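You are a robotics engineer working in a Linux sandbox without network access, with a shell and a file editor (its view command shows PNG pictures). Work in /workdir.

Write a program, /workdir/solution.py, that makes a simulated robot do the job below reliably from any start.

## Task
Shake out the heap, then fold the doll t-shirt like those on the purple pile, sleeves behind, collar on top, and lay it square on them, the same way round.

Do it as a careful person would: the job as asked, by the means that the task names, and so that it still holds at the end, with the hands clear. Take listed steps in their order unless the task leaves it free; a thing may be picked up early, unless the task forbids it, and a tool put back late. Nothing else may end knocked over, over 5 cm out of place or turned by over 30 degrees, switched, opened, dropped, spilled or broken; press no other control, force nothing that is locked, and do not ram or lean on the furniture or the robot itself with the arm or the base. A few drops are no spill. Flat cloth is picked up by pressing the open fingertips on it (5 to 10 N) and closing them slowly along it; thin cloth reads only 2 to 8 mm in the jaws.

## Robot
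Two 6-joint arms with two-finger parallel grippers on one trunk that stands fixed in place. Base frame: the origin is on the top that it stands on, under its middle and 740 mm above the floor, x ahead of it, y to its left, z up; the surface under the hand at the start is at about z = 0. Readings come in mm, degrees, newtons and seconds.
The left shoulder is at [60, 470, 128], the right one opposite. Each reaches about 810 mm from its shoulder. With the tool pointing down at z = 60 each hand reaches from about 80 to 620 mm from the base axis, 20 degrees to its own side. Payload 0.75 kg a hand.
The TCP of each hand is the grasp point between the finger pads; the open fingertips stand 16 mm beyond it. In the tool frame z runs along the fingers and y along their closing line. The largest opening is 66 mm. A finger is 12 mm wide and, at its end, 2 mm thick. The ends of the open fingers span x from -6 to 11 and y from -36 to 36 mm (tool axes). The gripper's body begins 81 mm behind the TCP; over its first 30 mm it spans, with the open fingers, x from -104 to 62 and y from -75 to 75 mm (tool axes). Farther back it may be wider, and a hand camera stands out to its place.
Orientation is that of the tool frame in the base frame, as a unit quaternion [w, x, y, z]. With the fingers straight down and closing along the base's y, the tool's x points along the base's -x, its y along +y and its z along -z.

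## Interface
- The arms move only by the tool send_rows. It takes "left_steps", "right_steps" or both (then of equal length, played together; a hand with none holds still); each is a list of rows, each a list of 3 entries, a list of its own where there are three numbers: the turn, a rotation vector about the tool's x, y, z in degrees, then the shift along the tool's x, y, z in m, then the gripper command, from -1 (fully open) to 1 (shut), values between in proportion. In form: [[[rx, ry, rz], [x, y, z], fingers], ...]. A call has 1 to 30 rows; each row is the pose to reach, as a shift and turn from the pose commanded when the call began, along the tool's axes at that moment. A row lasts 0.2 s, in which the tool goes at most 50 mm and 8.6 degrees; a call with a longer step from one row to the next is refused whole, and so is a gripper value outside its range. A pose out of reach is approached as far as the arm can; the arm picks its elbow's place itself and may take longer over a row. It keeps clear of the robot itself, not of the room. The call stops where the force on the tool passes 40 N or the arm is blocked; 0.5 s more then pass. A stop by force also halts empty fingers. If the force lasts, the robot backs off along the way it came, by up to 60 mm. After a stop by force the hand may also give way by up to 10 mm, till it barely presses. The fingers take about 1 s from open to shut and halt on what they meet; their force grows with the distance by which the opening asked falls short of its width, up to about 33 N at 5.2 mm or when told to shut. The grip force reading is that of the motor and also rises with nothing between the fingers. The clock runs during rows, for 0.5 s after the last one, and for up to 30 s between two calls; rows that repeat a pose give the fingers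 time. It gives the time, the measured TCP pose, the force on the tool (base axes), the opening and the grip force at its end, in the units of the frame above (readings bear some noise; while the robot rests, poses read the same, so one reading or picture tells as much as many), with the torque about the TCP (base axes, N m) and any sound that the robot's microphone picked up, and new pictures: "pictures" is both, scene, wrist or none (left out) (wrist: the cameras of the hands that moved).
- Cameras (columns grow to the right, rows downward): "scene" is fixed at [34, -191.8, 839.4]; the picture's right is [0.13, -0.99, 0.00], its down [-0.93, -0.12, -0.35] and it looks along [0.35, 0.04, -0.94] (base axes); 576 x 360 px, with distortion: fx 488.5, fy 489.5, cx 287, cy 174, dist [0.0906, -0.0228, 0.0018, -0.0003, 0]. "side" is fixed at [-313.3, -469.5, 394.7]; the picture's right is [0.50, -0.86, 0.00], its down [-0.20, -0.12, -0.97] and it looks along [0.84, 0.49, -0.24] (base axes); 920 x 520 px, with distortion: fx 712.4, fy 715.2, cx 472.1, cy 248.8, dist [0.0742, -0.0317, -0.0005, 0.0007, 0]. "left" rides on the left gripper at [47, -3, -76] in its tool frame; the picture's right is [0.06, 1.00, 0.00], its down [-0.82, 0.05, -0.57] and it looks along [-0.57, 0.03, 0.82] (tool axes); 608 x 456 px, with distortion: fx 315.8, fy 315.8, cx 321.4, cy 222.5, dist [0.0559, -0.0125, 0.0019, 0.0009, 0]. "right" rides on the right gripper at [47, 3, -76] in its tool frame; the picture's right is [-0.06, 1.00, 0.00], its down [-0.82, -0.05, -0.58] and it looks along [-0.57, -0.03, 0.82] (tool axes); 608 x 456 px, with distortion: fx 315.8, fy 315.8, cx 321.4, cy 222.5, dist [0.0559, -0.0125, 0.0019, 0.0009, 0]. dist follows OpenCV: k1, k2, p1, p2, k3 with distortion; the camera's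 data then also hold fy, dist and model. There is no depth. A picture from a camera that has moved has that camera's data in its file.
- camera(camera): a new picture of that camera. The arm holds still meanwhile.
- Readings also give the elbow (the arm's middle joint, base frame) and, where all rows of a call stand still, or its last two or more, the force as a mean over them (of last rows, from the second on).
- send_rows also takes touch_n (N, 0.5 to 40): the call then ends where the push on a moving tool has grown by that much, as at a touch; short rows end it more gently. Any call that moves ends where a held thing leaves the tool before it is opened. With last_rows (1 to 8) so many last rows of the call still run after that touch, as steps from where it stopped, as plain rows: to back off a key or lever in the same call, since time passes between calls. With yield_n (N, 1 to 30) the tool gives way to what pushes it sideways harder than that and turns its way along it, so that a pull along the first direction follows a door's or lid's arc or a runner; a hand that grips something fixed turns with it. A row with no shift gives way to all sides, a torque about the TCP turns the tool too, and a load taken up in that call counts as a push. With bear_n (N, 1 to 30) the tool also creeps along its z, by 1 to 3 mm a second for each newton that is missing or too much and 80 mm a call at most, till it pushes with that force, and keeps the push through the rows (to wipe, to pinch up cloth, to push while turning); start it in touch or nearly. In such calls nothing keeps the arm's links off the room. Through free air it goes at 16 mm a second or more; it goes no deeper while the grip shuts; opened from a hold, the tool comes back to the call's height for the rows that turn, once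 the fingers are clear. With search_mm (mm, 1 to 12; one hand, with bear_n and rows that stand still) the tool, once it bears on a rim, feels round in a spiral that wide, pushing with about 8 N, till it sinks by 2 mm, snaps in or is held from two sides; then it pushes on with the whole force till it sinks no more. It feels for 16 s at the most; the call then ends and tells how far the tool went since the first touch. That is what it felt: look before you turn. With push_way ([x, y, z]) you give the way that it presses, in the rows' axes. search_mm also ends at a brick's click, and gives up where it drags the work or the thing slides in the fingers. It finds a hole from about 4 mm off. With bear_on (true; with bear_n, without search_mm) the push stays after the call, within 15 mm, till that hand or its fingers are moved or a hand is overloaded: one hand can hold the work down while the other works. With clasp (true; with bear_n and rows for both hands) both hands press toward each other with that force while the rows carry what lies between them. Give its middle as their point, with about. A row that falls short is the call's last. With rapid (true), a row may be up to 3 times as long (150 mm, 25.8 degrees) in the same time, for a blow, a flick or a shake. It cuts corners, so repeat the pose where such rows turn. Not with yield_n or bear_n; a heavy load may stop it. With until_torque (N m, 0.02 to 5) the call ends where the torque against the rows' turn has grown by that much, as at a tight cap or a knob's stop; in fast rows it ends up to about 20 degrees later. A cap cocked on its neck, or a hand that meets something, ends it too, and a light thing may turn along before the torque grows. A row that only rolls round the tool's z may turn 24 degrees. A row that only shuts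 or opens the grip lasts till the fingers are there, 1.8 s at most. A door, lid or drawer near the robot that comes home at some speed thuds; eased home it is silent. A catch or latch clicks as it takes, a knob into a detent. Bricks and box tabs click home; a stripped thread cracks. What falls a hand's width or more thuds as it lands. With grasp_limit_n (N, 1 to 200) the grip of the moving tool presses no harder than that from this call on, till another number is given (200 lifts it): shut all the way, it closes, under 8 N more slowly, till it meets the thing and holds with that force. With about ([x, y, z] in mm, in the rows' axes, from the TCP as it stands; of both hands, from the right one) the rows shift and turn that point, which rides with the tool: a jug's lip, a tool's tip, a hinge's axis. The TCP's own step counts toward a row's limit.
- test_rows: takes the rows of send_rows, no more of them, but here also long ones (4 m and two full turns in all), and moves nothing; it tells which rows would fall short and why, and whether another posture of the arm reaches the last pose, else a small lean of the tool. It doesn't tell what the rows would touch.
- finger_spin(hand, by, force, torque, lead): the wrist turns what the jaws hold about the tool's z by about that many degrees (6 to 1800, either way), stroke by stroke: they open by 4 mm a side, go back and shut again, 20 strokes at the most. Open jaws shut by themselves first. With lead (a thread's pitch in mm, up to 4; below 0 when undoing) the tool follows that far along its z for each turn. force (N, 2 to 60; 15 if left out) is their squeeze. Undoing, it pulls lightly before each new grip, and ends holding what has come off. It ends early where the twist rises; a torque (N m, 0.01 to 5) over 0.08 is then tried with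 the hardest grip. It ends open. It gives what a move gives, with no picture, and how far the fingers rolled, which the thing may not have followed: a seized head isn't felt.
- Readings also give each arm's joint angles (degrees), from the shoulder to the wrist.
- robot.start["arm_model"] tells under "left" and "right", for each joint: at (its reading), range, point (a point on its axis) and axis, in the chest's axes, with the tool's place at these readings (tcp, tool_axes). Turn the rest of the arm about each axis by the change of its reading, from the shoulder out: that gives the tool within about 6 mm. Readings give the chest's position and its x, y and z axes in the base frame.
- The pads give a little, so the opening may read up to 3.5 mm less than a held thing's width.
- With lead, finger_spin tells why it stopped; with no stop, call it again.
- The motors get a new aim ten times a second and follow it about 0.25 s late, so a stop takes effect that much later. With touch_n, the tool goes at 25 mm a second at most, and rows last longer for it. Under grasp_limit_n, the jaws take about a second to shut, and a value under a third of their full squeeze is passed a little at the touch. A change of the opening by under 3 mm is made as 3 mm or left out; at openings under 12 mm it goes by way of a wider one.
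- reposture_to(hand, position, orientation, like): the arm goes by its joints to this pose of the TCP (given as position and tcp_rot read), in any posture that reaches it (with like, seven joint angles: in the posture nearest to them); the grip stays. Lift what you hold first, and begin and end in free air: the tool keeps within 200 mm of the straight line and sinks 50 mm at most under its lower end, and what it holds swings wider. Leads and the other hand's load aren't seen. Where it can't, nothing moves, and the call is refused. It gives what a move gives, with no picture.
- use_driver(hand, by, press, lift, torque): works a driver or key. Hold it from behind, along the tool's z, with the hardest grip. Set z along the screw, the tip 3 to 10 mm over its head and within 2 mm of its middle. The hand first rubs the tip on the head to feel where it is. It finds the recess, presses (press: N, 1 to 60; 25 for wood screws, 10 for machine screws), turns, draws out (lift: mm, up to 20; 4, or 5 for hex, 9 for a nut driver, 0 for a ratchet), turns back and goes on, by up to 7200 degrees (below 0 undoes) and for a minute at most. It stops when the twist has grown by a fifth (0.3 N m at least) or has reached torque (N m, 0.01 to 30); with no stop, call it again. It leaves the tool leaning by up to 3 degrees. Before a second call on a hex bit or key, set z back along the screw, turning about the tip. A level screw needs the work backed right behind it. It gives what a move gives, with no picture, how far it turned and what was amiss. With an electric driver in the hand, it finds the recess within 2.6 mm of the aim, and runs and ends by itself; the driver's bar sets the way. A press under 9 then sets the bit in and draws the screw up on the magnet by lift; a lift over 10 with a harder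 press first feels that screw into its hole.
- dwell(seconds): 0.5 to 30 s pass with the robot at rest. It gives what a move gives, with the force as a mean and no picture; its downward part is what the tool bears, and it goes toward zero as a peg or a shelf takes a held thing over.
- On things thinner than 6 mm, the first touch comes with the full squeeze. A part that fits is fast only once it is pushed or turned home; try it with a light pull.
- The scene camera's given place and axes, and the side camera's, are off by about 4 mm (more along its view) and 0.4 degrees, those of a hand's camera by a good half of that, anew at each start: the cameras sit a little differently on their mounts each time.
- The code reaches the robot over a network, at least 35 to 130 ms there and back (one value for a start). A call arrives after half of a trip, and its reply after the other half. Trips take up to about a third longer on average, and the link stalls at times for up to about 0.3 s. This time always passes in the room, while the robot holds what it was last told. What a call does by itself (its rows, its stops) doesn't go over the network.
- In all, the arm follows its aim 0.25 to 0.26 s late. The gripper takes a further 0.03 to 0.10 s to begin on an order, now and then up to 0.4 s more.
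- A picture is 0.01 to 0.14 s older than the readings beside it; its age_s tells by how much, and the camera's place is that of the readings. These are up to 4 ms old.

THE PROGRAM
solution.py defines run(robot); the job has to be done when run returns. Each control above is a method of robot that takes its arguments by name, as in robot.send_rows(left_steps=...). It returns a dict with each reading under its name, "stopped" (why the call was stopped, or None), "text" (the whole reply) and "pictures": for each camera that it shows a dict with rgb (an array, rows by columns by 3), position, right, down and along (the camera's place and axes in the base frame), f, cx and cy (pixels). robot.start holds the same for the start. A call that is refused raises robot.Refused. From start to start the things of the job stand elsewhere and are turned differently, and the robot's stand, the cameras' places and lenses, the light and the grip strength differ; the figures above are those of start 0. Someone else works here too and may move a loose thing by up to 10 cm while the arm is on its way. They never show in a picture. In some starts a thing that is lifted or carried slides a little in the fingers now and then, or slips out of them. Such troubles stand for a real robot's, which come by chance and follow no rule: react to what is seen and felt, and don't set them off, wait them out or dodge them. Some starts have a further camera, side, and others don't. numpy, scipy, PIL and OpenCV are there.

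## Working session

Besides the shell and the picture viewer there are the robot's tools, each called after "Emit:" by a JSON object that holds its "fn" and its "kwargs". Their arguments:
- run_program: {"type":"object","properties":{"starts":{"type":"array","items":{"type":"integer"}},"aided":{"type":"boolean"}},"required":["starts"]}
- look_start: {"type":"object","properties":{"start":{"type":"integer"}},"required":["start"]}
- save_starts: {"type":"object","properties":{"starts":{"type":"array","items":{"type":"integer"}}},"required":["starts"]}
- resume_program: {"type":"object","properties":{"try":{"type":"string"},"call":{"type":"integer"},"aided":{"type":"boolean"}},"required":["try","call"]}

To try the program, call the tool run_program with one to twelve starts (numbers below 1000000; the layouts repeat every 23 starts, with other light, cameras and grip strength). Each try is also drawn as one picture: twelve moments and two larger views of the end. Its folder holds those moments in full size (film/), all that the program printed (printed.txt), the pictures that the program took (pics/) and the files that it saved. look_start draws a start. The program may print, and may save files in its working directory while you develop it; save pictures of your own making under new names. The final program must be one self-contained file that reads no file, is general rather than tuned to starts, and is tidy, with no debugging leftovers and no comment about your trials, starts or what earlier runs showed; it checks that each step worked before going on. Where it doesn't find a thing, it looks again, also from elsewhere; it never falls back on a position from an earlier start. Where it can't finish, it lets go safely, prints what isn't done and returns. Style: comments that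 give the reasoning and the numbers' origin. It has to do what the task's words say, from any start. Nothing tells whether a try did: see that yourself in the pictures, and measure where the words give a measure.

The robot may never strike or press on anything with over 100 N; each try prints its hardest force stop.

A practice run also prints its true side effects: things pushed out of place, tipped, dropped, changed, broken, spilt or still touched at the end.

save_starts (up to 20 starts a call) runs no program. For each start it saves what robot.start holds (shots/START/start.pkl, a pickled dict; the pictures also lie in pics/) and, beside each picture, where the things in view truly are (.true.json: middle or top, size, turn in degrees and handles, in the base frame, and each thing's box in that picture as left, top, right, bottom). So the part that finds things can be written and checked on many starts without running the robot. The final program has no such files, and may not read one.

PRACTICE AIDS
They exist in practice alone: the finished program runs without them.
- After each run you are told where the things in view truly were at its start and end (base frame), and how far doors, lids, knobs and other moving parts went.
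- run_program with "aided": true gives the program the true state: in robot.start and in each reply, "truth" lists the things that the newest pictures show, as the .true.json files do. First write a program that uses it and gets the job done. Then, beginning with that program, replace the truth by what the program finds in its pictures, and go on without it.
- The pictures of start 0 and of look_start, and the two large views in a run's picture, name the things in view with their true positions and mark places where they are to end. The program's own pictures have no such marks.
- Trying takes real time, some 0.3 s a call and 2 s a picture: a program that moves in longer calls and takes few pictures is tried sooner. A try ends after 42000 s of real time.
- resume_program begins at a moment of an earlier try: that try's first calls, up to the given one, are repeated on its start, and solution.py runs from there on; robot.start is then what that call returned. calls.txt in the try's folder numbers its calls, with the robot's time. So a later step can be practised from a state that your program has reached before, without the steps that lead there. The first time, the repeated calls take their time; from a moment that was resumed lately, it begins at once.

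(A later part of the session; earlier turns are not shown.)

```bash
cd /workdir && sed -n 1,480p dev/main.py
```

```text
"""Shake out a doll t-shirt, fold it like those on the pile and lay it square on them.

The heap is lifted by its sleeves, shaken, laid face up and smoothed. Both sides are tucked under, which leaves a strip
with the sleeves behind. The strip is then lifted at its waist and drawn over the pile, which halves it, collar on top.
Folds in this cloth spring open unless two hands lead them, and the left hand cannot reach the pile's place, so the
pile is pushed to the strip for that step and pushed back afterwards.

Lengths are in mm and angles in degrees, in the base frame, unless a comment says otherwise.
"""
from collections import namedtuple
from contextlib import suppress

import cv2
import numpy as np
from scipy.spatial.transform import Rotation as Rot

#DEBUG


class Halt(Exception):
    """A step did not work."""


# ---------------------------------------------------------------- geometry
UP = np.array([0.0, 0.0, 1.0])
NIL = np.zeros(2)


def unit(deg):
    return np.array([np.cos(np.radians(deg)), np.sin(np.radians(deg))])


def heading(v):
    return float(np.degrees(np.arctan2(v[1], v[0])))


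def wrap(deg):
    return (deg + 180.0) % 360.0 - 180.0


def at(xy, z):
    return np.array([xy[0], xy[1], float(z)])


def leaning(lean):
    """The rotation that tilts what points straight down by so many degrees toward x and y."""
    return cv2.Rodrigues(np.radians([lean[1], -lean[0], 0.0]))[0]


class Frame:
    """A place on the table. For a shirt, ahead is the way from hem to collar; its coordinates are (ahead, left)."""

    def __init__(self, origin, angle):
        self.origin, self.angle = np.array(origin, float), wrap(angle)
        self.ahead, self.left = unit(angle), unit(angle + 90.0)

    def place(self, points):
        return self.origin + np.asarray(points, float) @ np.array([self.ahead, self.left])

    def local(self, points):
        return (np.asarray(points, float) - self.origin) @ np.array([self.ahead, self.left]).T

    def moved(self, ahead, left=0.0):
        return Frame(self.place([ahead, left]), self.angle)

    def toward(self, other, part):
        shift, turn = other.origin - self.origin, wrap(other.angle - self.angle)
        return Frame(self.origin + part * shift, self.angle + part * turn)

    def miss(self, other):
        """How far the other frame is off: ahead, to the left and in angle."""
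        return np.append(self.local(other.origin), wrap(other.angle - self.angle))


class Pose(namedtuple('Pose', 'tip yaw lean width')):
    """A hand's pose: the point between the fingertips, the way that its camera faces (across the closing line), the
    tilt from straight down as a vector toward where the fingers point, and the opening."""

    @property
    def axes(self):
        c, s = unit(self.yaw)
        return leaning(self.lean) @ np.array([[-c, -s, 0.0], [-s, c, 0.0], [0.0, 0.0, -1.0]])

    def but(self, **changes):
        return self._replace(**changes)

    def shifted(self, xy, z=0.0):
        return self.but(tip=self.tip + at(xy, z))

    def raised(self, z):
        return self.shifted(NIL, z)

    def toward(self, other, part):
        return Pose(*(a + part * (b - a) for a, b in zip(self[:3], other[:3])), other.width)


# ---------------------------------------------------------------- the arms and their room
HANDS = ('left', 'right')
# As specified: the fingertips beyond the TCP, the largest opening, the most rows of a call, and the shoulders.
TIP, WIDEST, MOST_ROWS = 16.0, 66.0, 30
PRESS = 7.0  # N on cloth that is to be pinched, amid the 5 to 10 that the task gives
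SHOULDER = {'left': np.array([60.0, 470.0, 128.0]), 'right': np.array([60.0, -470.0, 128.0])}
UPPER_ARM, FOREARM, HAND = 306.0, 300.0, 216.0  # link lengths of the arm model; HAND is wrist to fingertips
# Balls (centre in tool axes from the fingertips, radius) that cover fingers, rail, camera, motor and wrist.
HAND_BALLS = np.array([[0, 0, -20, 18], [0, 20, -60, 25], [0, -20, -60, 25], [0, 48, -108, 30], [0, -48, -108, 30],
                       [0, 0, -115, 42], [52, 0, -92, 18], [-95, 0, -135, 38], [0, 0, -170, 42], [0, 0, -216, 48]])
# The workplace's fixtures: its two walls, the foot of the mast at the origin, the right arm's base plate, and the near
# corner of the leaflet, which stands before the back wall at 61 degrees.
BACK_WALL, SIDE_WALL, MAST_FOOT, BASE_PLATE, LEAFLET = 690.0, -630.0, 55.0, 118.0, (490.0, 122.0)


def radial(hand, xy):
    """The heading from the hand's shoulder to a place."""
    return heading(np.asarray(xy[:2]) - SHOULDER[hand][:2])


def elbow_of(hand, wrist):
    """The elbow stands over the line from shoulder to wrist."""
    d = wrist - SHOULDER[hand]
    r, span = np.hypot(d[0], d[1]), np.linalg.norm(d)
    cosine = (span ** 2 + UPPER_ARM ** 2 - FOREARM ** 2) / (2 * span * UPPER_ARM)
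    rise = np.arctan2(d[2], r) + np.arccos(np.clip(cosine, -1, 1))
    return SHOULDER[hand] + UPPER_ARM * at(d[:2] / r * np.cos(rise), np.sin(rise))


def wrist_angles(hand, pose):
    """The wrist's bend, the tool's roll, and how far the tool dips under the forearm's line."""
    _, closing, along = pose.axes.T
    wrist = pose.tip - HAND * along
    forearm = (wrist - elbow_of(hand, wrist)) / FOREARM
    dip = along @ np.cross(at(unit(radial(hand, wrist) + 90.0), 0.0), forearm)
    hinge = np.cross(forearm, along)
    roll = np.arctan2(np.cross(hinge, closing) @ along, hinge @ closing)
    return np.degrees([np.arccos(np.clip(along @ forearm, -1, 1)), roll, np.arcsin(np.clip(dip, -1, 1))])


def strain(hand, pose):
    """0 where the arm takes the pose with ease, else roughly how many mm it is beyond that."""
    axes = pose.axes
    wrist = pose.tip - HAND * axes[:, 2]
    elbow = elbow_of(hand, wrist)
    bend, _, dip = wrist_angles(hand, pose)
    lowest = (pose.tip[2] + HAND_BALLS[3:, :3] @ axes[2] - HAND_BALLS[3:, 3]).min()
    excess = (np.linalg.norm(wrist - SHOULDER[hand]) - 585.0,  # 20 short of the stretched arm
              150.0 - np.linalg.norm((wrist - SHOULDER[hand])[:2]),  # nearer, the hand meets its own arm
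              4.0 * (bend - 120.0),  # the wrist's stop
              4.0 * (15.0 - dip),  # near a straight wrist the forearm spins round
              -512.0 - elbow[1],  # the elbow stays off the side wall
              240.0 - elbow[2],  # and over the things on the table
              22.0 - lowest)  # the hand's body stays over the cloth
    return sum(max(0.0, e) for e in excess)


def eased(hand, pose):
    """The pose, leant toward or away from the shoulder just enough to be in easy reach."""
    least = strain(hand, pose)
    best, outward = pose, unit(radial(hand, pose.tip))
    for extra in sorted(np.arange(-50.0, 76.0, 1.5), key=abs):
        if least == 0:
            break
        option = pose.but(lean=pose.lean + extra * outward)
        excess = strain(hand, option)
        if excess < least:
            least, best = excess, option
    return best


def balls(hand, pose):
    """Centres and radii of the balls that cover hand and forearm."""
    centres = pose.tip + HAND_BALLS[:, :3] @ pose.axes.T
    forearm = np.linspace(centres[-1], elbow_of(hand, centres[-1]), 5)[1:]
    return np.vstack([centres, forearm]), np.append(HAND_BALLS[:, 3], [38.0] * 4)


def clearance(left, right):
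    """The gap between the two arms in these poses."""
    (a, ra), (b, rb) = balls('left', left), balls('right', right)
    return (np.linalg.norm(a[:, None] - b, axis=-1) - ra[:, None] - rb).min()


def room(hand, pose):
    """The gap from hand and forearm to the fixtures. The mast leans backward above its foot."""
    centres, radii = balls(hand, pose)
    x, y, z = centres.T
    mast = np.hypot(x + 0.25 * np.maximum(z - 100.0, 0.0), y) - MAST_FOOT
    leaflet = np.maximum(0.87 * (LEAFLET[0] - x) + 0.49 * z, LEAFLET[1] - y)
    return (np.min([mast, leaflet, y - SIDE_WALL, BACK_WALL - x], axis=0) - radii).min()


def rows_between(a, b, step, turn):
    """How many rows of at most this step and turn lead from one pose to the other."""
    ra, rb = a.axes, b.axes
    shift = np.linalg.norm(b.tip - a.tip - TIP * (rb[:, 2] - ra[:, 2]))
    return max(1, int(np.ceil(max(shift / step, np.degrees(Rot.from_matrix(ra.T @ rb).magnitude()) / turn))))


class Arms:
    """Moves the hands through poses. Rows count from the commanded pose, so that pose is tracked here."""

    def __init__(self, robot):
        self.robot = robot
        self.reading = dict(robot.start)
        self.pose = {hand: self.measured(hand) for hand in HANDS}
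        self.offset = {hand: NIL for hand in HANDS}  # from a place on the map to where the hand finds it

    def width(self, hand):
        return self.reading[hand + '_grip_width']

    def measured(self, hand):
        w, x, y, z = self.reading[hand + '_tcp_rot']
        axes = Rot.from_quat([x, y, z, w]).as_matrix()
        tip = np.array(self.reading[hand + '_position']) + TIP * axes[:, 2]
        lean = np.degrees(np.arccos(np.clip(-axes[2, 2], -1, 1))) * unit(heading(axes[:, 2]))
        yaw = heading(leaning(lean).T @ axes[:, 1]) - 90.0
        return Pose(tip, radial(hand, tip) + wrap(yaw - radial(hand, tip)), lean, self.width(hand))

    def picture(self, camera):
        reply = self.robot.camera(camera=camera)
        self.reading.update(reply)
        return reply['pictures'][camera]

    def steps(self, hand, poses):
        """The poses as rows of send_rows."""
        base = self.pose[hand].axes
        origin = self.pose[hand].tip - TIP * base[:, 2]
        return [[np.degrees(Rot.from_matrix(base.T @ pose.axes).as_rotvec()).tolist(),
                 (base.T @ (pose.tip - TIP * pose.axes[:, 2] - origin) / 1000.0).tolist(),
                 float(np.clip(1.0 - 2.0 * pose.width / WIDEST, -1, 1))] for pose in poses]

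    def play(self, rows, **options):
        """Send one pose a row for each hand; False where the robot stopped early."""
        audit(self, rows)
        for first in range(0, len(next(iter(rows.values()))), MOST_ROWS):
            batch = {hand: poses[first:first + MOST_ROWS] for hand, poses in rows.items()}
            steps = {hand + '_steps': self.steps(hand, poses) for hand, poses in batch.items()}
            try:
                reply = self.robot.send_rows(**steps, **options)
            except self.robot.Refused as why:  # the hands may have moved all the same, so they are read anew
                reply = dict(self.robot.dwell(seconds=0.5), stopped=f'refused, {why}')
            self.reading.update(reply)
            note(reply)
            cut_short = reply['stopped'] or 'out of reach' in reply['text']
            for hand, poses in batch.items():
                began, self.pose[hand] = self.pose[hand], poses[-1]
                if cut_short:
                    self.pose[hand] = self.measured(hand).but(width=poses[0].width)
                elif 'bear_n' in options:  # the command has crept on till the soft arm yields by about 7 mm
                    way = began.axes @ options['push_way']
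                    self.pose[hand] = poses[-1].but(tip=poses[-1].tip - way * (self.lag(hand)[2] + 7.0) / way[2])
            if cut_short:
                return False
        return True

    def attempt(self, ways, step=45.0, rest=0, **options):
        """Go through each hand's poses, leg by leg together, then rest for so many rows; False where stopped early.

        A row may turn by 8.6 degrees. Legs are cut a little finer than that and the step, as easing lengthens them.
        """
        rows = {hand: [self.pose[hand]] for hand in ways}
        for leg in range(max(len(way) for way in ways.values())):
            start = {hand: rows[hand][-1] for hand in ways}
            goal = {hand: eased(hand, way[min(leg, len(way) - 1)]) for hand, way in ways.items()}
            count = max(max(rows_between(start[hand], goal[hand], 0.95 * step, 7.5),
                            int(abs(goal[hand].yaw - start[hand].yaw) / 7.5)) for hand in ways)
            for part in np.arange(1, count + 1) / count:
                last = {hand: rows[hand][-1] for hand in ways}
                aim = {hand: eased(hand, start[hand].toward(goal[hand], part)) for hand in ways}
                pieces = max(rows_between(last[hand], aim[hand], step, 8.4) for hand in ways)
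                for hand in ways:
                    rows[hand] += [last[hand].toward(aim[hand], (k + 1) / pieces) for k in range(pieces)]
        return self.play({hand: poses[1:] + poses[-1:] * rest for hand, poses in rows.items()}, **options)

    def move(self, ways, **options):
        if not self.attempt(ways, **options):
            raise Halt('a move was stopped: ' + str(self.reading['stopped'] or 'out of reach'))

    def lag(self, hand):
        """From where the fingertips are to where they are told to be."""
        return self.pose[hand].tip - self.measured(hand).tip

    def allowing(self, ways):
        """These ways with the present lag added: the soft joints sag and trail, at full reach by 30 mm."""
        return {hand: [pose.but(tip=pose.tip + np.clip(self.lag(hand), -40, 40)) for pose in way]
                for hand, way in ways.items()}

    def press(self, rows, force):
        """Play rows while the fingertips bear down on what is under them."""
        down = np.mean([self.pose[hand].axes.T @ -UP for hand in rows], axis=0)
        return self.play(rows, bear_n=force, push_way=(down / np.linalg.norm(down)).tolist())

    def pinch(self, hands):
        """Gather the cloth under the pressing fingertips by closing them slowly.

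        The rows shift by 4 mm in all, as rows that stand still would each wait for the fingers. The last 12 mm or so
        close in one go, as smaller openings are reached by way of a wider one.
        """
        def closing(pose):
            return [pose.shifted((4.0 * part - 2.0) * unit(pose.yaw + 90.0)).but(width=(1 - part) * pose.width)
                    for part in [0.0, 0.14, 0.28, 0.42, 0.56, 0.68] + [1.0] * 4]

        if not self.press({hand: closing(self.pose[hand]) for hand in hands}, PRESS):
            # Cloth that gives way in the jaws can pass for a lost load, which stops them half shut.
            self.press({hand: [self.pose[hand].but(width=0.0)] * 5 for hand in hands}, PRESS)


def bend_elbow(arms, hand):
    """A stretched arm's elbow, which is straight at a reading of 11 degrees, may be just past that; a move inward
    would then run it onto its stop. Tilting the hand inward about the wrist bends it the right way first."""
    for _ in range(3):
        if arms.reading[hand + '_joint angles'][3] > 20.0:
            return
        pose, inward = arms.pose[hand], -unit(radial(hand, arms.pose[hand].tip))
        tilted = pose.but(lean=pose.lean + 4.0 * inward).shifted(1.2 * inward)
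        arms.play({hand: [tilted.but(tip=tilted.tip + HAND * (tilted.axes - pose.axes)[:, 2])] * 2})
        log('BENT', arms.reading[hand + '_joint angles'])


# Out of the scene camera's sight of the working area; ALOFT also bares the right side, where the pile lies.
PARK = {'left': Pose(np.array([300.0, 390.0, 190.0]), -20.0, NIL, 44.0),
        'right': Pose(np.array([380.0, -480.0, 190.0]), 0.0, NIL, 44.0)}
ALOFT = Pose(np.array([450.0, -505.0, 360.0]), 0.0, np.array([45.0, 0.0]), WIDEST)


def park(arms, aloft=False):
    """Rise over the full pile, which is 75 high, then draw aside, the left hand round the leaflet."""
    ways = {hand: [pose.but(tip=at(pose.tip, max(pose.tip[2], 95.0)))] for hand, pose in arms.pose.items()}
    if arms.pose['left'].tip[0] > LEAFLET[0] - 40.0:
        ways['left'].append(ways['left'][0].but(tip=at(np.array(LEAFLET) - 60.0, 140.0)))
    goals = dict(PARK, right=ALOFT) if aloft else PARK
    arms.move({hand: way + [goals[hand]] for hand, way in ways.items()}, step=48)


# ---------------------------------------------------------------- seeing: pictures become maps of the table
CELL = 2.0  # about one pixel of the scene camera
ORIGIN = np.array([0.0, -660.0])
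GRID = np.stack(np.meshgrid(np.arange(370) * CELL, np.arange(500) * CELL, indexing='ij'), -1) + ORIGIN
NOTHING = np.zeros(GRID.shape[:2], bool)


def project(picture, points):
    """The column and row at which the picture shows these points."""
    d = points - picture['position']
    depth = d @ picture['along']
    x, y = d @ picture['right'] / np.maximum(depth, 1), d @ picture['down'] / np.maximum(depth, 1)
    k1, k2, p1, p2, k3 = picture.get('dist', np.zeros(5))
    r2 = np.minimum(x * x + y * y, 2.5)  # farther out the lens's polynomial would fold back into the picture
    gain = 1 + r2 * (k1 + r2 * (k2 + r2 * k3))
    u = picture['cx'] + picture['f'] * (x * gain + 2 * p1 * x * y + p2 * (r2 + 2 * x * x))
    v = picture['cy'] + picture.get('fy', picture['f']) * (y * gain + p1 * (r2 + 2 * y * y) + 2 * p2 * x * y)
    return np.where(depth > 1, u, -1).astype(np.float32), v.astype(np.float32)


class View:
    """What a picture shows of a level plane at this height. Cells that are neither cloth nor wood are unknown."""
    LAYERS = ('purple', 'orange', 'cloth', 'wood')

    def __init__(self, picture, height, offset=NIL, hidden=NOTHING):
        self.camera, self.height = np.array(picture['position']), height
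        u, v = project(picture, np.dstack([GRID + offset, np.full(GRID.shape[:2], height)]))
        rgb = cv2.GaussianBlur(picture['rgb'].astype(np.float32), (0, 0), 0.6)
        self.inside = (u >= 0) & (v >= 0) & (u <= rgb.shape[1] - 1) & (v <= rgb.shape[0] - 1)
        # Ratios of colours do not change with shade. log(blue / green) is about 0.5 on the cloth, 0 on the robot,
        # -0.3 on the wood and below -0.5 on the print; log(red / blue) is 0.5 on the wood and over 0.9 on the print.
        tone = np.log(cv2.remap(rgb, u, v, cv2.INTER_LINEAR) + 4.0)
        blue, red, shown = tone[..., 2] - tone[..., 1], tone[..., 0] - tone[..., 1], self.inside & ~hidden
        self.purple = shown & (blue > 0.14) & (red > 0.08)
        self.orange = shown & (blue < -0.42) & (red - blue > 0.84)
        self.cloth = self.purple | self.orange | (shown & (red > 0.36))
        self.wood = shown & ~self.cloth & (blue < -0.12) & (tone[..., 1] > np.log(64.0))

    @property
    def known(self):
        return self.cloth | self.wood

    def fill(self, other):
        """Take from the other view what lies outside this one."""
        for layer in self.LAYERS + ('inside',):
            setattr(self, layer, np.where(self.inside, getattr(self, layer), getattr(other, layer)))


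def sample(field, points):
    index = np.clip(np.round((points - ORIGIN) / CELL).astype(int), 0, np.array(field.shape) - 1)
    return field[index[..., 0], index[..., 1]]


def depth_map(mask, known=True):
    """Distance to the mask's edge, positive inside. Borders with unknown cells do not count as its edge."""
    inside, outside = (cv2.distanceTransform(cells.astype(np.uint8), cv2.DIST_L2, 5)
                       for cells in (mask | np.logical_not(known), ~mask))
    return CELL * np.clip(np.where(mask, inside, -outside), -100, 100)


def blobs(mask, least):
    """The mask's connected parts of at least this area, largest first, without specks and holes."""
    speck = cv2.getStructuringElement(cv2.MORPH_ELLIPSE, (5, 5))
    mask = cv2.morphologyEx(mask.astype(np.uint8), cv2.MORPH_OPEN, speck)
    contours = cv2.findContours(mask, cv2.RETR_EXTERNAL, cv2.CHAIN_APPROX_NONE)[0]
    return [cv2.drawContours(np.zeros_like(mask), [contour], -1, 1, -1) > 0
            for contour in sorted(contours, key=cv2.contourArea, reverse=True)
            if cv2.contourArea(contour) * CELL ** 2 >= least]


def cleaned(mask, least):
    """The mask without holes and without parts under this area."""
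    return np.any([NOTHING] + blobs(mask, least), axis=0)


def purple_things(view):
    """Patches of cloth, largely purple, of at least an eighth of a folded shirt's area."""
    return [blob for blob in blobs(view.cloth, 3000.0) if (view.purple & blob).sum() > 0.4 * blob.sum()]


def prints(mask):
    """Patches of at least a quarter of the area of a shirt's print."""
    return blobs(mask, 1200.0)


def outline(mask):
    contour = max(cv2.findContours(mask.astype(np.uint8), cv2.RETR_EXTERNAL, cv2.CHAIN_APPROX_NONE)[0], key=len)
    return contour[:, 0, ::-1] * CELL + ORIGIN


def offset_between(view, other, xy, radius, reach):
    """The shift from where one view has the purple round xy to where the other has it, and how well they then agree.

    Arms and cameras are each off by some mm. A hand's camera shares its hand's error, so it is the one to aim by.
    """
    cells = int(reach / CELL)
    near = np.linalg.norm(GRID - xy[:2], axis=-1) < radius
    seen = (2 * other.purple.astype(np.float32) - 1) * other.known * near
    i, j = np.nonzero(seen)
    if not len(i):
        return NIL, 0.0
    expected = np.clip(depth_map(view.purple, view.known) / 4.0, -1, 1) * view.known
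    expected = np.pad(expected, cells).astype(np.float32)
    window = np.s_[i.min():i.max() + 1 + 2 * cells, j.min():j.max() + 1 + 2 * cells]
    seen = seen[i.min():i.max() + 1, j.min():j.max() + 1]
    overlap = cv2.matchTemplate(np.abs(expected[window]), np.abs(seen), cv2.TM_CCORR)
    score = cv2.matchTemplate(expected[window], seen, cv2.TM_CCORR) / np.maximum(overlap, 0.3 * len(i))
    shifts = -CELL * np.stack(np.meshgrid(*[np.arange(-cells, cells + 1)] * 2, indexing='ij'), -1)
    # Along a straight edge all shifts fit alike; the small price on length then picks the shortest.
    best = np.unravel_index(np.argmax(score - 0.09 * (shifts ** 2).sum(-1) / reach ** 2), score.shape)
    return shifts[best], float(score[best])


def overlook(arms, hand, spot):
    """A picture of the spot by the hand's camera, from 210 up and 24 degrees off the tool's axis, over the fingers."""
    out, distance = radial(hand, spot), np.linalg.norm(spot - SHOULDER[hand][:2])
    stand = np.clip(distance - 100.0, 260.0, 560.0)
    lean = np.degrees(np.arctan2(distance - stand, 210.0)) - 24.0
    tip = at(SHOULDER[hand][:2] + stand * unit(out), 210.0)
    arms.move({hand: [Pose(tip, out, lean * unit(out), WIDEST)]}, step=48)
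    return arms.picture(hand)


def fill_in(arms, view, spots, hidden):
    """Let the nearer hand look wherever the view misses one of the spots, or nearly so.

    It aims half way back to the view's border, so that the two views share a band by which they are joined.
    """
    for spot in spots:
        beyond = -sample(depth_map(view.inside), spot)
        if beyond > -10.0:
            aim = spot + 0.5 * beyond * unit(heading(GRID[view.inside].mean(0) - spot))
            picture = overlook(arms, 'left' if spot[1] > -60.0 else 'right', aim)
            offset, _ = offset_between(view, View(picture, view.height, hidden=hidden), spot, beyond + 200.0, 40.0)
            log(' fill', spot, offset, _)
            view.fill(View(picture, view.height, offset, hidden))
            park(arms)


# ---------------------------------------------------------------- seeing: patterns fitted to the maps
def mirrored(side):
    return [(a, -b) for a, b in reversed(side)]


def edge_points(line):
    """Points and outward normals along a line that runs anticlockwise round the cloth."""
    points, normals = [], []
    for a, b in zip(np.array(line[:-1], float), np.array(line[1:], float)):
```

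```bash
cd /workdir && sed -n 480,900p dev/main.py
```

```text
    for a, b in zip(np.array(line[:-1], float), np.array(line[1:], float)):
        length = np.linalg.norm(b - a)
        count = max(2, int(length / 10))
        points += [a + (b - a) * (k + 0.5) / count for k in range(count)]
        normals += [np.array([b[1] - a[1], a[0] - b[0]]) / length] * count
    return np.array(points), np.array(normals)


def fit_edges(parts, centre, reach, angles):
    """The frame in which lines best match the edges of their masks, and the mean misfit.

    parts holds (mask, known, line). The first line's middle is sought within reach of centre, coarsely, then finely.
    Probes 4 mm to each side of a line should find the mask's edge at that distance. Under 5 is a good fit.
    """
    patterns = [edge_points(line) for _, _, line in parts]
    anchor = patterns[0][0].mean(0)
    probes = [(np.where(known, depth_map(mask, known), np.nan),
               np.vstack([points - 4 * normals, points + 4 * normals]) - anchor, np.repeat([4.0, -4.0], len(points)))
              for (mask, known, _), (points, normals) in zip(parts, patterns)]

    def misfit(spots, angle):  # a stray edge counts 15 at most and an unknown one 4, as a poor match
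        turning = np.array([unit(angle), unit(angle + 90.0)])
        errors = np.hstack([np.abs(sample(depth, spots[:, None] + points @ turning) - wanted)
                            for depth, points, wanted in probes])
        return np.nan_to_num(np.minimum(errors, 15.0), nan=4.0).mean(1)

    def best_of(centre, reach, step, choices):
        spots = centre + np.stack(np.meshgrid(*[np.arange(-reach, reach + 0.1, step)] * 2), -1).reshape(-1, 2)
        table = np.array([misfit(spots, angle) for angle in choices])
        k, n = np.unravel_index(table.argmin(), table.shape)
        return table[k, n], spots[n], choices[k]

    _, spot, angle = best_of(centre, reach, 7.0, angles)
    cost, spot, angle = best_of(spot, 9.0, 1.5, angle + np.arange(-6.0, 6.1, 1.0))
    return Frame(Frame(spot, angle).place(-anchor), angle), float(cost)


def fit_near(parts, guess, reach, swing):
    """As fit_edges, within reach and swing of the frame that is guessed."""
    centre = guess.place(edge_points(parts[0][2])[0].mean(0))
    return fit_edges(parts, centre, reach, guess.angle + np.arange(-swing, swing + 1.0, 6.0))


# The shirt's pattern, measured on it as it lies flat, from the middle between the collar's two points.
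LENGTH, HALF_WIDTH = 338.0, 128.0
COLLAR_SIDE = [(-9.0, 18.0), (0.0, 41.0), (-20.0, 74.0)]
COLLAR = mirrored(COLLAR_SIDE) + COLLAR_SIDE
CHEST_SIDE = [(-104.0, 18.0), (-115.0, 38.0), (-140.0, 45.0), (-165.0, 36.0)]  # the upper part of the print
CHEST = mirrored(CHEST_SIDE) + CHEST_SIDE
# The side creases' distance from the middle at shoulder and hem, for the right side (-1) and the left (1). They lie
# within the pile's 81, as the springy folds unroll later on: the right one, which is made first, a little while the
# other is made, and both by up to 20 mm at the hem while the strip is halved. The hem has to stay hidden even so.
CREASES = {-1: (68.0, 64.0), 1: (78.0, 62.0)}
HALF_STRIP = 66.0  # half the width that this leaves at the hem
# A folded shirt of the pile and its print, measured from its middle. Each is 20 thick, and its face is rounded.
FOLDED_HALF = np.array([89.0, 81.5])  # half its length and width
FOLDED_SIDE = [(74.0, 15.0), (84.0, 38.0), (72.0, 52.0), (66.0, 72.0), (40.0, 80.0), (-66.0, 73.0), (-86.0, 59.0)]
PRINT_SIDE = [(-25.0, 28.0), (-45.0, 46.0), (-72.0, 46.0), (-86.0, 32.0)]
Look = namedtuple('Look', 'face rim mark')  # the height of the top face's rim, its outline and the print's
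PILE = Look(33.0, *(mirrored(side) + side + mirrored(side)[:1] for side in (FOLDED_SIDE, PRINT_SIDE)))
STACK_FACE = 60.0  # with the new shirt on it

# Places for a hand to look at when something is not found. The right hand's three cover its reach between them.
OUTSKIRTS = [(250.0, 200.0), (450.0, 120.0), (620.0, -80.0), (600.0, -380.0), (330.0, -520.0)]
LOOKOUTS = [(260.0, -440.0), (440.0, -440.0), (300.0, -290.0)]

Sight = namedtuple('Sight', 'view mask')
Shirt = namedtuple('Shirt', 'frame length open_sides misfit')  # sides are 1 for left and -1 for right


def footprint(pile, margin):
    """The cells under the pile, taken as a square, and within the margin round it."""
    return (np.abs(pile.local(GRID)) < 82.0 + margin).all(-1)


def around(mask):
    """The cells that a thing on the table may cover in a view at the pile's height, where it shifts by up to 12 mm."""
    return depth_map(mask) > -12.0


def see_shirt(arms, pile, spots=()):
    """The loose shirt: the largest purple thing beside the pile.

    The view is filled in where it misses one of the spots or cuts the shirt off. If the shirt does not show at all,
    the hands search the outskirts of the area that they reach.
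    """
    park(arms)
    hidden = footprint(pile, 20.0)
    view = View(arms.picture('scene'), 5.0, hidden=hidden)  # the edge of the spread shirt is about that high
    truths(arms, 'LOOK')
    found = purple_things(view)
    fill_in(arms, view, np.array([*spots, *(outline(found[0])[::20] if found else OUTSKIRTS)]), hidden)
    found = purple_things(view)
    if not found:
        raise Halt('the shirt is not to be seen')
    return Sight(view, found[0])


def see_lying(arms, pile, guess):
    """Find collar and hem of the shirt that lies near the guess, and which of its sleeves still stick out."""
    spots = guess.place([(0.0, 0.0), (-15.0, 65.0), (-15.0, -65.0), (-LENGTH, 100.0), (-LENGTH, -100.0)])
    sight, everywhere = see_shirt(arms, pile, spots), ~NOTHING  # the mask is whole, so all its borders are edges
    for reach in (42.0, 140.0):  # the wider search is for a shirt that has been moved
        collar, collar_misfit = fit_near([(sight.mask, everywhere, COLLAR)], guess, reach, 18.0)
        if collar_misfit < 4.5:
            break
    edge = Frame(collar.origin, guess.angle).local(outline(sight.mask))
    length = -edge[np.abs(edge[:, 1]) < 8.0, 0].min(initial=0.0)
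    upper = edge[edge[:, 0] > -170.0, 1]  # the sleeves end 146 from the collar
    open_sides = [side for side in (-1, 1) if (side * upper).max(initial=0.0) > HALF_WIDTH]
    left, right = (side * (HALF_WIDTH if side in open_sides else HALF_STRIP) for side in (1, -1))
    skirt = [(70.0, left), (0.0, left), (0.0, right), (70.0, right)]
    hem = Frame(collar.origin, guess.angle).moved(-length)
    hem, hem_misfit = fit_near([(sight.mask, everywhere, skirt)], hem, 56.0, 18.0)
    axis = collar.origin - hem.origin
    log('lying', collar.origin, collar.angle, collar_misfit, '|', hem.origin, hem.angle, hem_misfit, '|', heading(axis), np.linalg.norm(axis))
    frame = Frame(collar.origin, heading(axis))
    return sight, Shirt(frame, float(np.linalg.norm(axis)), open_sides, max(collar_misfit, hem_misfit))


def top_face(view, mask):
    """The mask without the side that the camera sees under the face, which takes up two thirds of the height."""
    side = (view.camera[:2] - GRID) * 0.67 * view.height / view.camera[2]
    return mask & sample(mask | ~view.known, GRID + side)


def fit_pile(view, look, guess):
    """Fits of the look round each print in the view, as (frame, misfit).

    A part of a square fits it four ways, so only the quarter turn round the guess is tried, if there is one.
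    """
    angles = guess.angle + np.arange(-48.0, 49.0, 6.0) if guess else np.arange(0.0, 360.0, 6.0)
    for mark in prints(view.orange):
        near = view.cloth & (np.linalg.norm(GRID - GRID[mark].mean(0), axis=-1) < 190.0)  # the far corners are at 160
        if (view.purple & near).sum() > mark.sum():
            known = view.wood | near
            yield fit_edges([(top_face(view, near), known, look.rim), (mark, known, look.mark)],
                            GRID[near].mean(0), 63.0, angles)


def pile_views(arms, height, guess, hidden):
    """One view after another: the scene camera's, then the right hand's of the guess and of the lookouts."""
    park(arms, aloft=True)
    yield View(arms.picture('scene'), height, hidden=hidden)
    for spot in ([guess.origin] if guess else []) + LOOKOUTS:
        yield View(overlook(arms, 'right', np.array(spot)), height, hidden=hidden)


def see_pile(arms, look, guess=None, hidden=NOTHING):
    """The pile's frame, from the first view that shows two thirds of it and fits its look."""
    for view in pile_views(arms, look.face, guess, hidden):
        pile, misfit = min(fit_pile(view, look, guess), key=lambda fit: fit[1], default=(None, np.inf))
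        log('PILE', *(() if pile is None else (pile.origin, pile.angle, misfit, view.known[footprint(pile, 0.0)].mean())))
        truths(arms, ' rel', pile)
        if misfit < 7.0 and view.known[footprint(pile, 0.0)].mean() > 0.65:
            return pile
    raise Halt('the pile is not to be seen')


def fold_end(view, pile):
    """How far ahead of the pile's middle the cloth begins: normally at the folds' end, far behind it."""
    cloth = pile.local(GRID[top_face(view, cleaned(view.cloth, 300.0))])
    return cloth[np.abs(cloth[:, 1]) < 65.0, 0].min(initial=0.0)


def see_top(arms, pile):
    """The pile with the new shirt on it: its frame, the look by which it is followed from now on, and the top collar.

    The collar is None where it does not show as it should.
    """
    aside = ~footprint(pile, 90.0)
    for view in pile_views(arms, STACK_FACE, pile, aside):
        fill_in(arms, view, pile.place(mirrored(FOLDED_SIDE) + FOLDED_SIDE), aside)
        things, marks = purple_things(view), prints(view.orange)
        if things and marks:
            break
    else:
        raise Halt('the folded shirt is not to be seen')
    pile = pile.moved(np.clip(fold_end(view, pile) + 95.0, -60.0, 15.0))  # the round folds show 95 behind the middle
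    lines = []
    for mask in (top_face(view, things[0]), marks[0]):
        corners = cv2.approxPolyDP(pile.local(outline(mask)).astype(np.float32), 3.0, True)[:, 0]
        corners = corners[::1 if cv2.contourArea(corners, oriented=True) > 0 else -1]
        lines.append(np.vstack([corners, corners[:1]]))
    # The print tells the top collar from the pile's, whose points may show up to 20 mm beyond it.
    for beyond in (0.0, 10.0, 20.0):
        parts = [(things[0], view.known, COLLAR), (marks[0], view.known, np.array(CHEST) - [beyond, 0.0])]
        points, misfit = fit_near(parts, pile.moved(90.0), 42.0, 18.0)
        if misfit < 4.0:
            break
    # The collar lies 13 mm lower than the packet's face, and so a little farther from the camera than it shows.
    parallax = (points.origin - view.camera[:2]) * 13.0 / (view.camera[2] - STACK_FACE)
    collar = Frame(points.origin + parallax, points.angle).moved(-beyond)
    log('TOP', pile.miss(collar), misfit, lines[0].min(0), lines[0].max(0), 'in', pile.origin, pile.angle)
    truths(arms, 'LAID')
    snap(arms)
    return pile, Look(STACK_FACE, *lines), collar if misfit < 5.0 else None


# ---------------------------------------------------------------- pinching, carrying and letting go
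Grasp = namedtuple('Grasp', 'pose spot cost')
# The jaws read 0 when empty, 1.4 on a fold of one ply, and 3 to 8 on one of front and back, with or without a flap.
EMPTY, TWO_PLIES, NOT_SHUT = 0.5, 2.2, 16.0


def grasp_options(hand, mask, spot, closings, facing, width, tilts=range(-35, 51, 5)):
    """Pinches near the spot, best first: along one of the closing directions, with the camera within 90 degrees of
    facing, and with the fingers' whole way on the cloth, even if they land 5 mm off. Costs are in mm from the spot."""
    depth = depth_map(mask)
    centres = spot + np.stack(np.meshgrid(*[np.arange(-40.0, 41.0, 2.0)] * 2), -1).reshape(-1, 2)
    options = []
    for closing in closings:
        line = np.linspace(-width / 2, width / 2, 12)[:, None] * unit(closing)
        cost = np.linalg.norm(centres - spot, axis=1)
        for side in (-11.0, 0.0, 11.0):  # half a finger's width and those 5 mm
            under = sample(depth, centres[:, None] + line + side * unit(closing + 90.0))
            cost += 2.0 * np.maximum(0.0, (under <= 0).mean(1) * width - 4.0)
            if len(closings) > 1:  # where there is a choice, stay along the edge, off the heap's other layers
                cost += 0.15 * under.max(1)
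        centre = centres[cost.argmin()]
        twist = wrap(facing + (closing - facing) % 180.0 - 90.0 - radial(hand, centre))
        yaw = radial(hand, centre) + twist
        for tilt in tilts:  # tilted about the closing line, so that both fingertips touch
            pose = Pose(at(centre, 0.0), yaw, tilt * unit(yaw), width)
            excess = strain(hand, pose.raised(3.0))  # 30 is eased by a lean of 8 degrees, which a pinch just bears
            within_stops = abs(twist) < 148 and abs(wrist_angles(hand, pose)[1]) < 155  # of the wrist's roll
            if within_stops and room(hand, pose) > 10 and excess < 30:
                awkward = 0.03 * abs(twist) + 0.004 * (tilt - 5.0) ** 2 + excess
                options.append(Grasp(pose, spot, cost.min() + awkward))
    return sorted(options, key=lambda grasp: grasp.cost)


def choose(options, gap=40.0):
    """The best pair of grasps that leaves this gap between the arms."""
    pairs = sorted(((a, b) for a in options['left'] for b in options['right']), key=lambda p: p[0].cost + p[1].cost)
    for left, right in pairs[:3000]:
        if clearance(left.pose, right.pose) > gap:
            return {'left': left, 'right': right}
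    raise Halt('the two hands cannot both reach the shirt')


def set_down(arms, aims):
    """Bring the open fingertips straight down onto the cloth at their aims, and let the press build up.

    They may be 10 mm lower than they read, so the lag is taken up well above, before they can push the cloth along.
    """
    arms.move(arms.allowing({hand: [aim.raised(28.0)] for hand, aim in aims.items()}))
    arms.move({hand: [aim.shifted(np.clip(arms.lag(hand), -12, 12), 10.0)] for hand, aim in aims.items()})
    for hand in aims:  # one at a time, as a call has one way to press for both
        arms.press({hand: [arms.pose[hand]] * 9}, PRESS)


def step_over(arms, aims):
    """Open the fingers while they still press, which spreads out what they gathered, and set them down at new aims."""
    opened = {hand: arms.pose[hand].but(width=aim.width) for hand, aim in aims.items()}
    back = {hand: -0.45 * aim.lean for hand, aim in aims.items()}  # leaning hands rise away from each other
    # An arm that sags by 30 mm has to rise this far, or its fingers drag the cloth along.
    arms.move({hand: [opened[hand], opened[hand].shifted(back[hand], 52.0), aim.shifted(back[hand], 45.0)]
               for hand, aim in aims.items()})
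    set_down(arms, aims)


def touch(arms, sight, grasps, height=0.0):
    """Set both hands down for their grasps, aiming by their own cameras. Returns the aims."""
    log(' grasp', [(hand, g.pose.tip[:2], round(g.pose.yaw), g.pose.lean) for hand, g in grasps.items()])
    arms.move({hand: [grasp.pose.raised(95.0), grasp.pose.raised(35.0 + height)] for hand, grasp in grasps.items()})
    aims = {}
    for hand, (pose, _, _) in grasps.items():
        if pose.lean @ unit(pose.yaw) < 27.0:  # tilted more, the camera looks too flat, and the last offset serves
            close_up = View(arms.picture(hand), sight.view.height)
            offset, match = offset_between(sight.view, close_up, pose.tip, 60.0, 24.0)
            log(' offset', hand, offset, match * 100)
            if match < 0.6:  # that is, the views differ in over a fifth of their cells
                raise Halt('the shirt is no longer where it was seen')
            arms.offset[hand] = offset
        # Under the press the soft arm slides outward and along its lean.
        aims[hand] = pose.shifted(arms.offset[hand] - 2.0 * unit(radial(hand, pose.tip)) - 0.1 * pose.lean, height)
    set_down(arms, aims)
    return aims


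def gather(arms, aims, nudges):
    """Pinch, and again, wider and nudged, where a hand holds too little.

    Returns where on the map the held cloth lay, with the height that the hand read there. That is taken before the
    pinch, as a hand that slides while it closes takes the cloth along.
    """
    grips = {}
    for enough, last in ((TWO_PLIES, False), (TWO_PLIES, False), (EMPTY, True)):
        grips.update({hand: arms.measured(hand).tip - at(arms.offset[hand], 0.0) for hand in aims})
        arms.pinch(aims)
        rep(arms, 'pinch', aims)
        aims = {hand: aim.shifted(nudges[hand]).but(width=aim.width + 6.0)
                for hand, aim in aims.items() if not enough <= arms.width(hand) < NOT_SHUT}
        if not aims:
            return grips
        if not last:
            step_over(arms, aims)
    raise Halt('the fingers closed empty')


def take(arms, sight, options):
    """Pinch front and back of the shirt with both hands. A second try goes toward the edge, where the two join."""
    grasps, nudges = choose(options), {}
    for hand, (pose, spot, _) in grasps.items():
        closing = unit(pose.yaw + 90.0)
        nudges[hand] = np.clip((spot - pose.tip[:2]) @ closing, -5.0, 5.0) * closing
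    return gather(arms, touch(arms, sight, grasps), nudges)


def carry(arms, ways, **options):
    """Move, and check that the hands still hold the cloth."""
    arms.move(ways, **options)
    if min(arms.width(hand) for hand in ways) < EMPTY:
        raise Halt('the shirt slipped from the fingers')


def together(*stations):
    """The hands' ways through stations that each hold a pose for both."""
    return {hand: [station[hand] for station in stations] for hand in HANDS}


def let_go(arms, aways):
    """Open just enough to free the fold, and leave by the given way, so that the fingers do not lift it again."""
    opened = {hand: arms.pose[hand].but(width=28.0) for hand in aways}
    arms.move({hand: [opened[hand], opened[hand].shifted(5.0 * away, 2.0), opened[hand].shifted(17.0 * away, 45.0)]
               for hand, away in aways.items()}, step=16)


def slip_off(arms, back):
    """Leave a fold that the leaning fingers lie under: open about the lower finger and draw out sideways."""
    ways = {}
    for hand, pose in arms.pose.items():
        upper = pose.axes[:, 1] * np.sign(pose.axes[2, 1])
        opened = pose.but(tip=pose.tip + 12.0 * abs(upper[2]) * upper, width=30.0)
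        ways[hand] = [opened, opened.shifted(24.0 * back, 14.0), opened.shifted(26.0 * back, 50.0)]
    arms.move(ways, step=12)


def release(arms):
    """After a failed step: lower whatever is still held to the pile's height, let go and draw the hands clear."""
    holding = {hand: pose for hand, pose in arms.pose.items() if pose.width == 0 and arms.width(hand) >= EMPTY}
    if holding:
        lowered = {hand: [pose.but(tip=at(pose.tip, min(pose.tip[2], STACK_FACE)))] for hand, pose in holding.items()}
        arms.attempt(lowered, step=30)
    arms.attempt({hand: [pose.but(width=max(pose.width, 30.0))] for hand, pose in arms.pose.items()}, rest=2)
    with suppress(Halt):
        park(arms)


def press_and_slide(arms, rows, force=5.0):
    """Slide cloth under the open fingertips. The poses lie a row apart, 10 mm over the touch."""
    arms.move({hand: [poses[0].raised(75.0), poses[0]] for hand, poses in rows.items()})
    # Four rows on the spot let the press build up, and one at the end lets the arm catch up.
    rows = {hand: [eased(hand, pose) for pose in poses[:1] * 4 + poses + poses[-1:]] for hand, poses in rows.items()}
    if not arms.press(rows, force):
        raise Halt('a hand was stopped on the cloth')
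    rep(arms, 'slid', rows)


# ---------------------------------------------------------------- shaking out and smoothing
# Where the shirt is spread: lying across in front of the robot, so that the left hand has both shoulders in reach and
# the right hand both corners of the hem.
SPREAD = Frame((345.0, 98.0), 75.0)
SPAN = 172.0  # half the distance between the pinches on the cuffs that leaves the shirt just taut


def abreast(centre, z, half, turn=0.0, leans=(24.0, 24.0)):
    """Both hands shut, facing each other on a line that is turned so far from the base's y."""
    out = unit(90.0 + turn)
    return {hand: Pose(at(np.array(centre) + side * half * out, z), turn - side * 90.0, -side * inward * out, 0.0)
            for hand, side, inward in zip(HANDS, (1, -1), leans)}


def shake_out(arms, sight, again):
    """Take the shirt by its cuffs; lift, shake and lay it down. The sleeves are the heap's two farthest ends, and once
    it has been laid down by them, they are what reaches farthest to its sides."""
    edge = outline(sight.mask)
    chords = edge[:, None] - edge
    spans = np.abs(chords @ SPREAD.left) if again else np.linalg.norm(chords, axis=-1)
    ends = sorted(edge[list(np.unravel_index(spans.argmax(), spans.shape))], key=lambda p: -p[1])
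    # The fingers close along the cuffs, roughly across the line between the ends; along it they catch the body too.
    closings = heading(ends[0] - ends[1]) + np.arange(90.0, 151.0, 10.0)
    take(arms, sight, {hand: grasp_options(hand, sight.mask, end, closings, radial(hand, end), 42.0)
                       for hand, end in zip(HANDS, ends)})
    # One hand rises first, which draws its sleeve out of the heap without winding the body round the other.
    # At a height of 380 the shirt hangs free.
    rises = {'right': (70.0, [(360, 250, 125), (330, 380, 125), (320, 380, SPAN)]),
             'left': (22.0, [(330, 25, 70), (330, 115, 75), (320, 380, SPAN)])}
    carry(arms, {hand: [arms.pose[hand].raised(first)] + [abreast((x, -45), z, half)[hand] for x, z, half in then]
                 for hand, (first, then) in rises.items()})
    # Two quick strokes of 100 mm shake it. Rapid rows cut corners, so each turning point is given twice.
    high = {hand: eased(hand, pose.raised(40.0)) for hand, pose in arms.pose.items()}
    strokes = (-100.0, -100.0, 0.0, 0.0) * 2 + (-40.0,)
    carry(arms, together(high))
    carry(arms, {hand: [pose.raised(z) for z in strokes] for hand, pose in high.items()}, step=140, rapid=True, rest=2)
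    rep(arms, 'shaken')
    # The hem touches down first and trails. The hands overshoot and come back, so that the yoke, which hangs over the
    # line between the cuffs, lands flat; the slack that this leaves is a pleat across the chest.
    way = [abreast((310, -70), 340, SPAN, part * SPREAD.angle, (12.0, 12.0)) for part in (0.33, 0.67)]
    way += [abreast(SPREAD.place([ahead, 0]), z, half, SPREAD.angle, (-4.0, 0.0))
            for ahead, z, half in ((-205, 300, SPAN), (-197, 230, SPAN), (8, 100, SPAN), (-95, 12, SPAN + 4))]
    carry(arms, together(*way))
    rep(arms, 'laid')
    let_go(arms, {'left': SPREAD.left, 'right': -SPREAD.left})


def strayed(shirt):
    """How far the shirt is to be drawn back from the pile, with 20 mm for slip; 0 within the scatter of laying it."""
    behind = shirt.frame.miss(SPREAD)[0]
    return behind + 20.0 if behind > 35.0 else 0.0


def smooth(arms, shirt):
    """One hand holds the collar down while the other wipes the hem away by the missing length and 24 mm for slip.

    Both press some 30 mm within the cloth, and their bodies lean apart, out of each other's way. If the hand misses
    the collar, the whole shirt strays; it is then pressed deeper and drawn back. Returns the collar's new frame.
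    """
    frame, back = shirt.frame, strayed(shirt)
    depth, pull = 36.0 if back else 28.0, LENGTH - shirt.length + 24.0 - back
```

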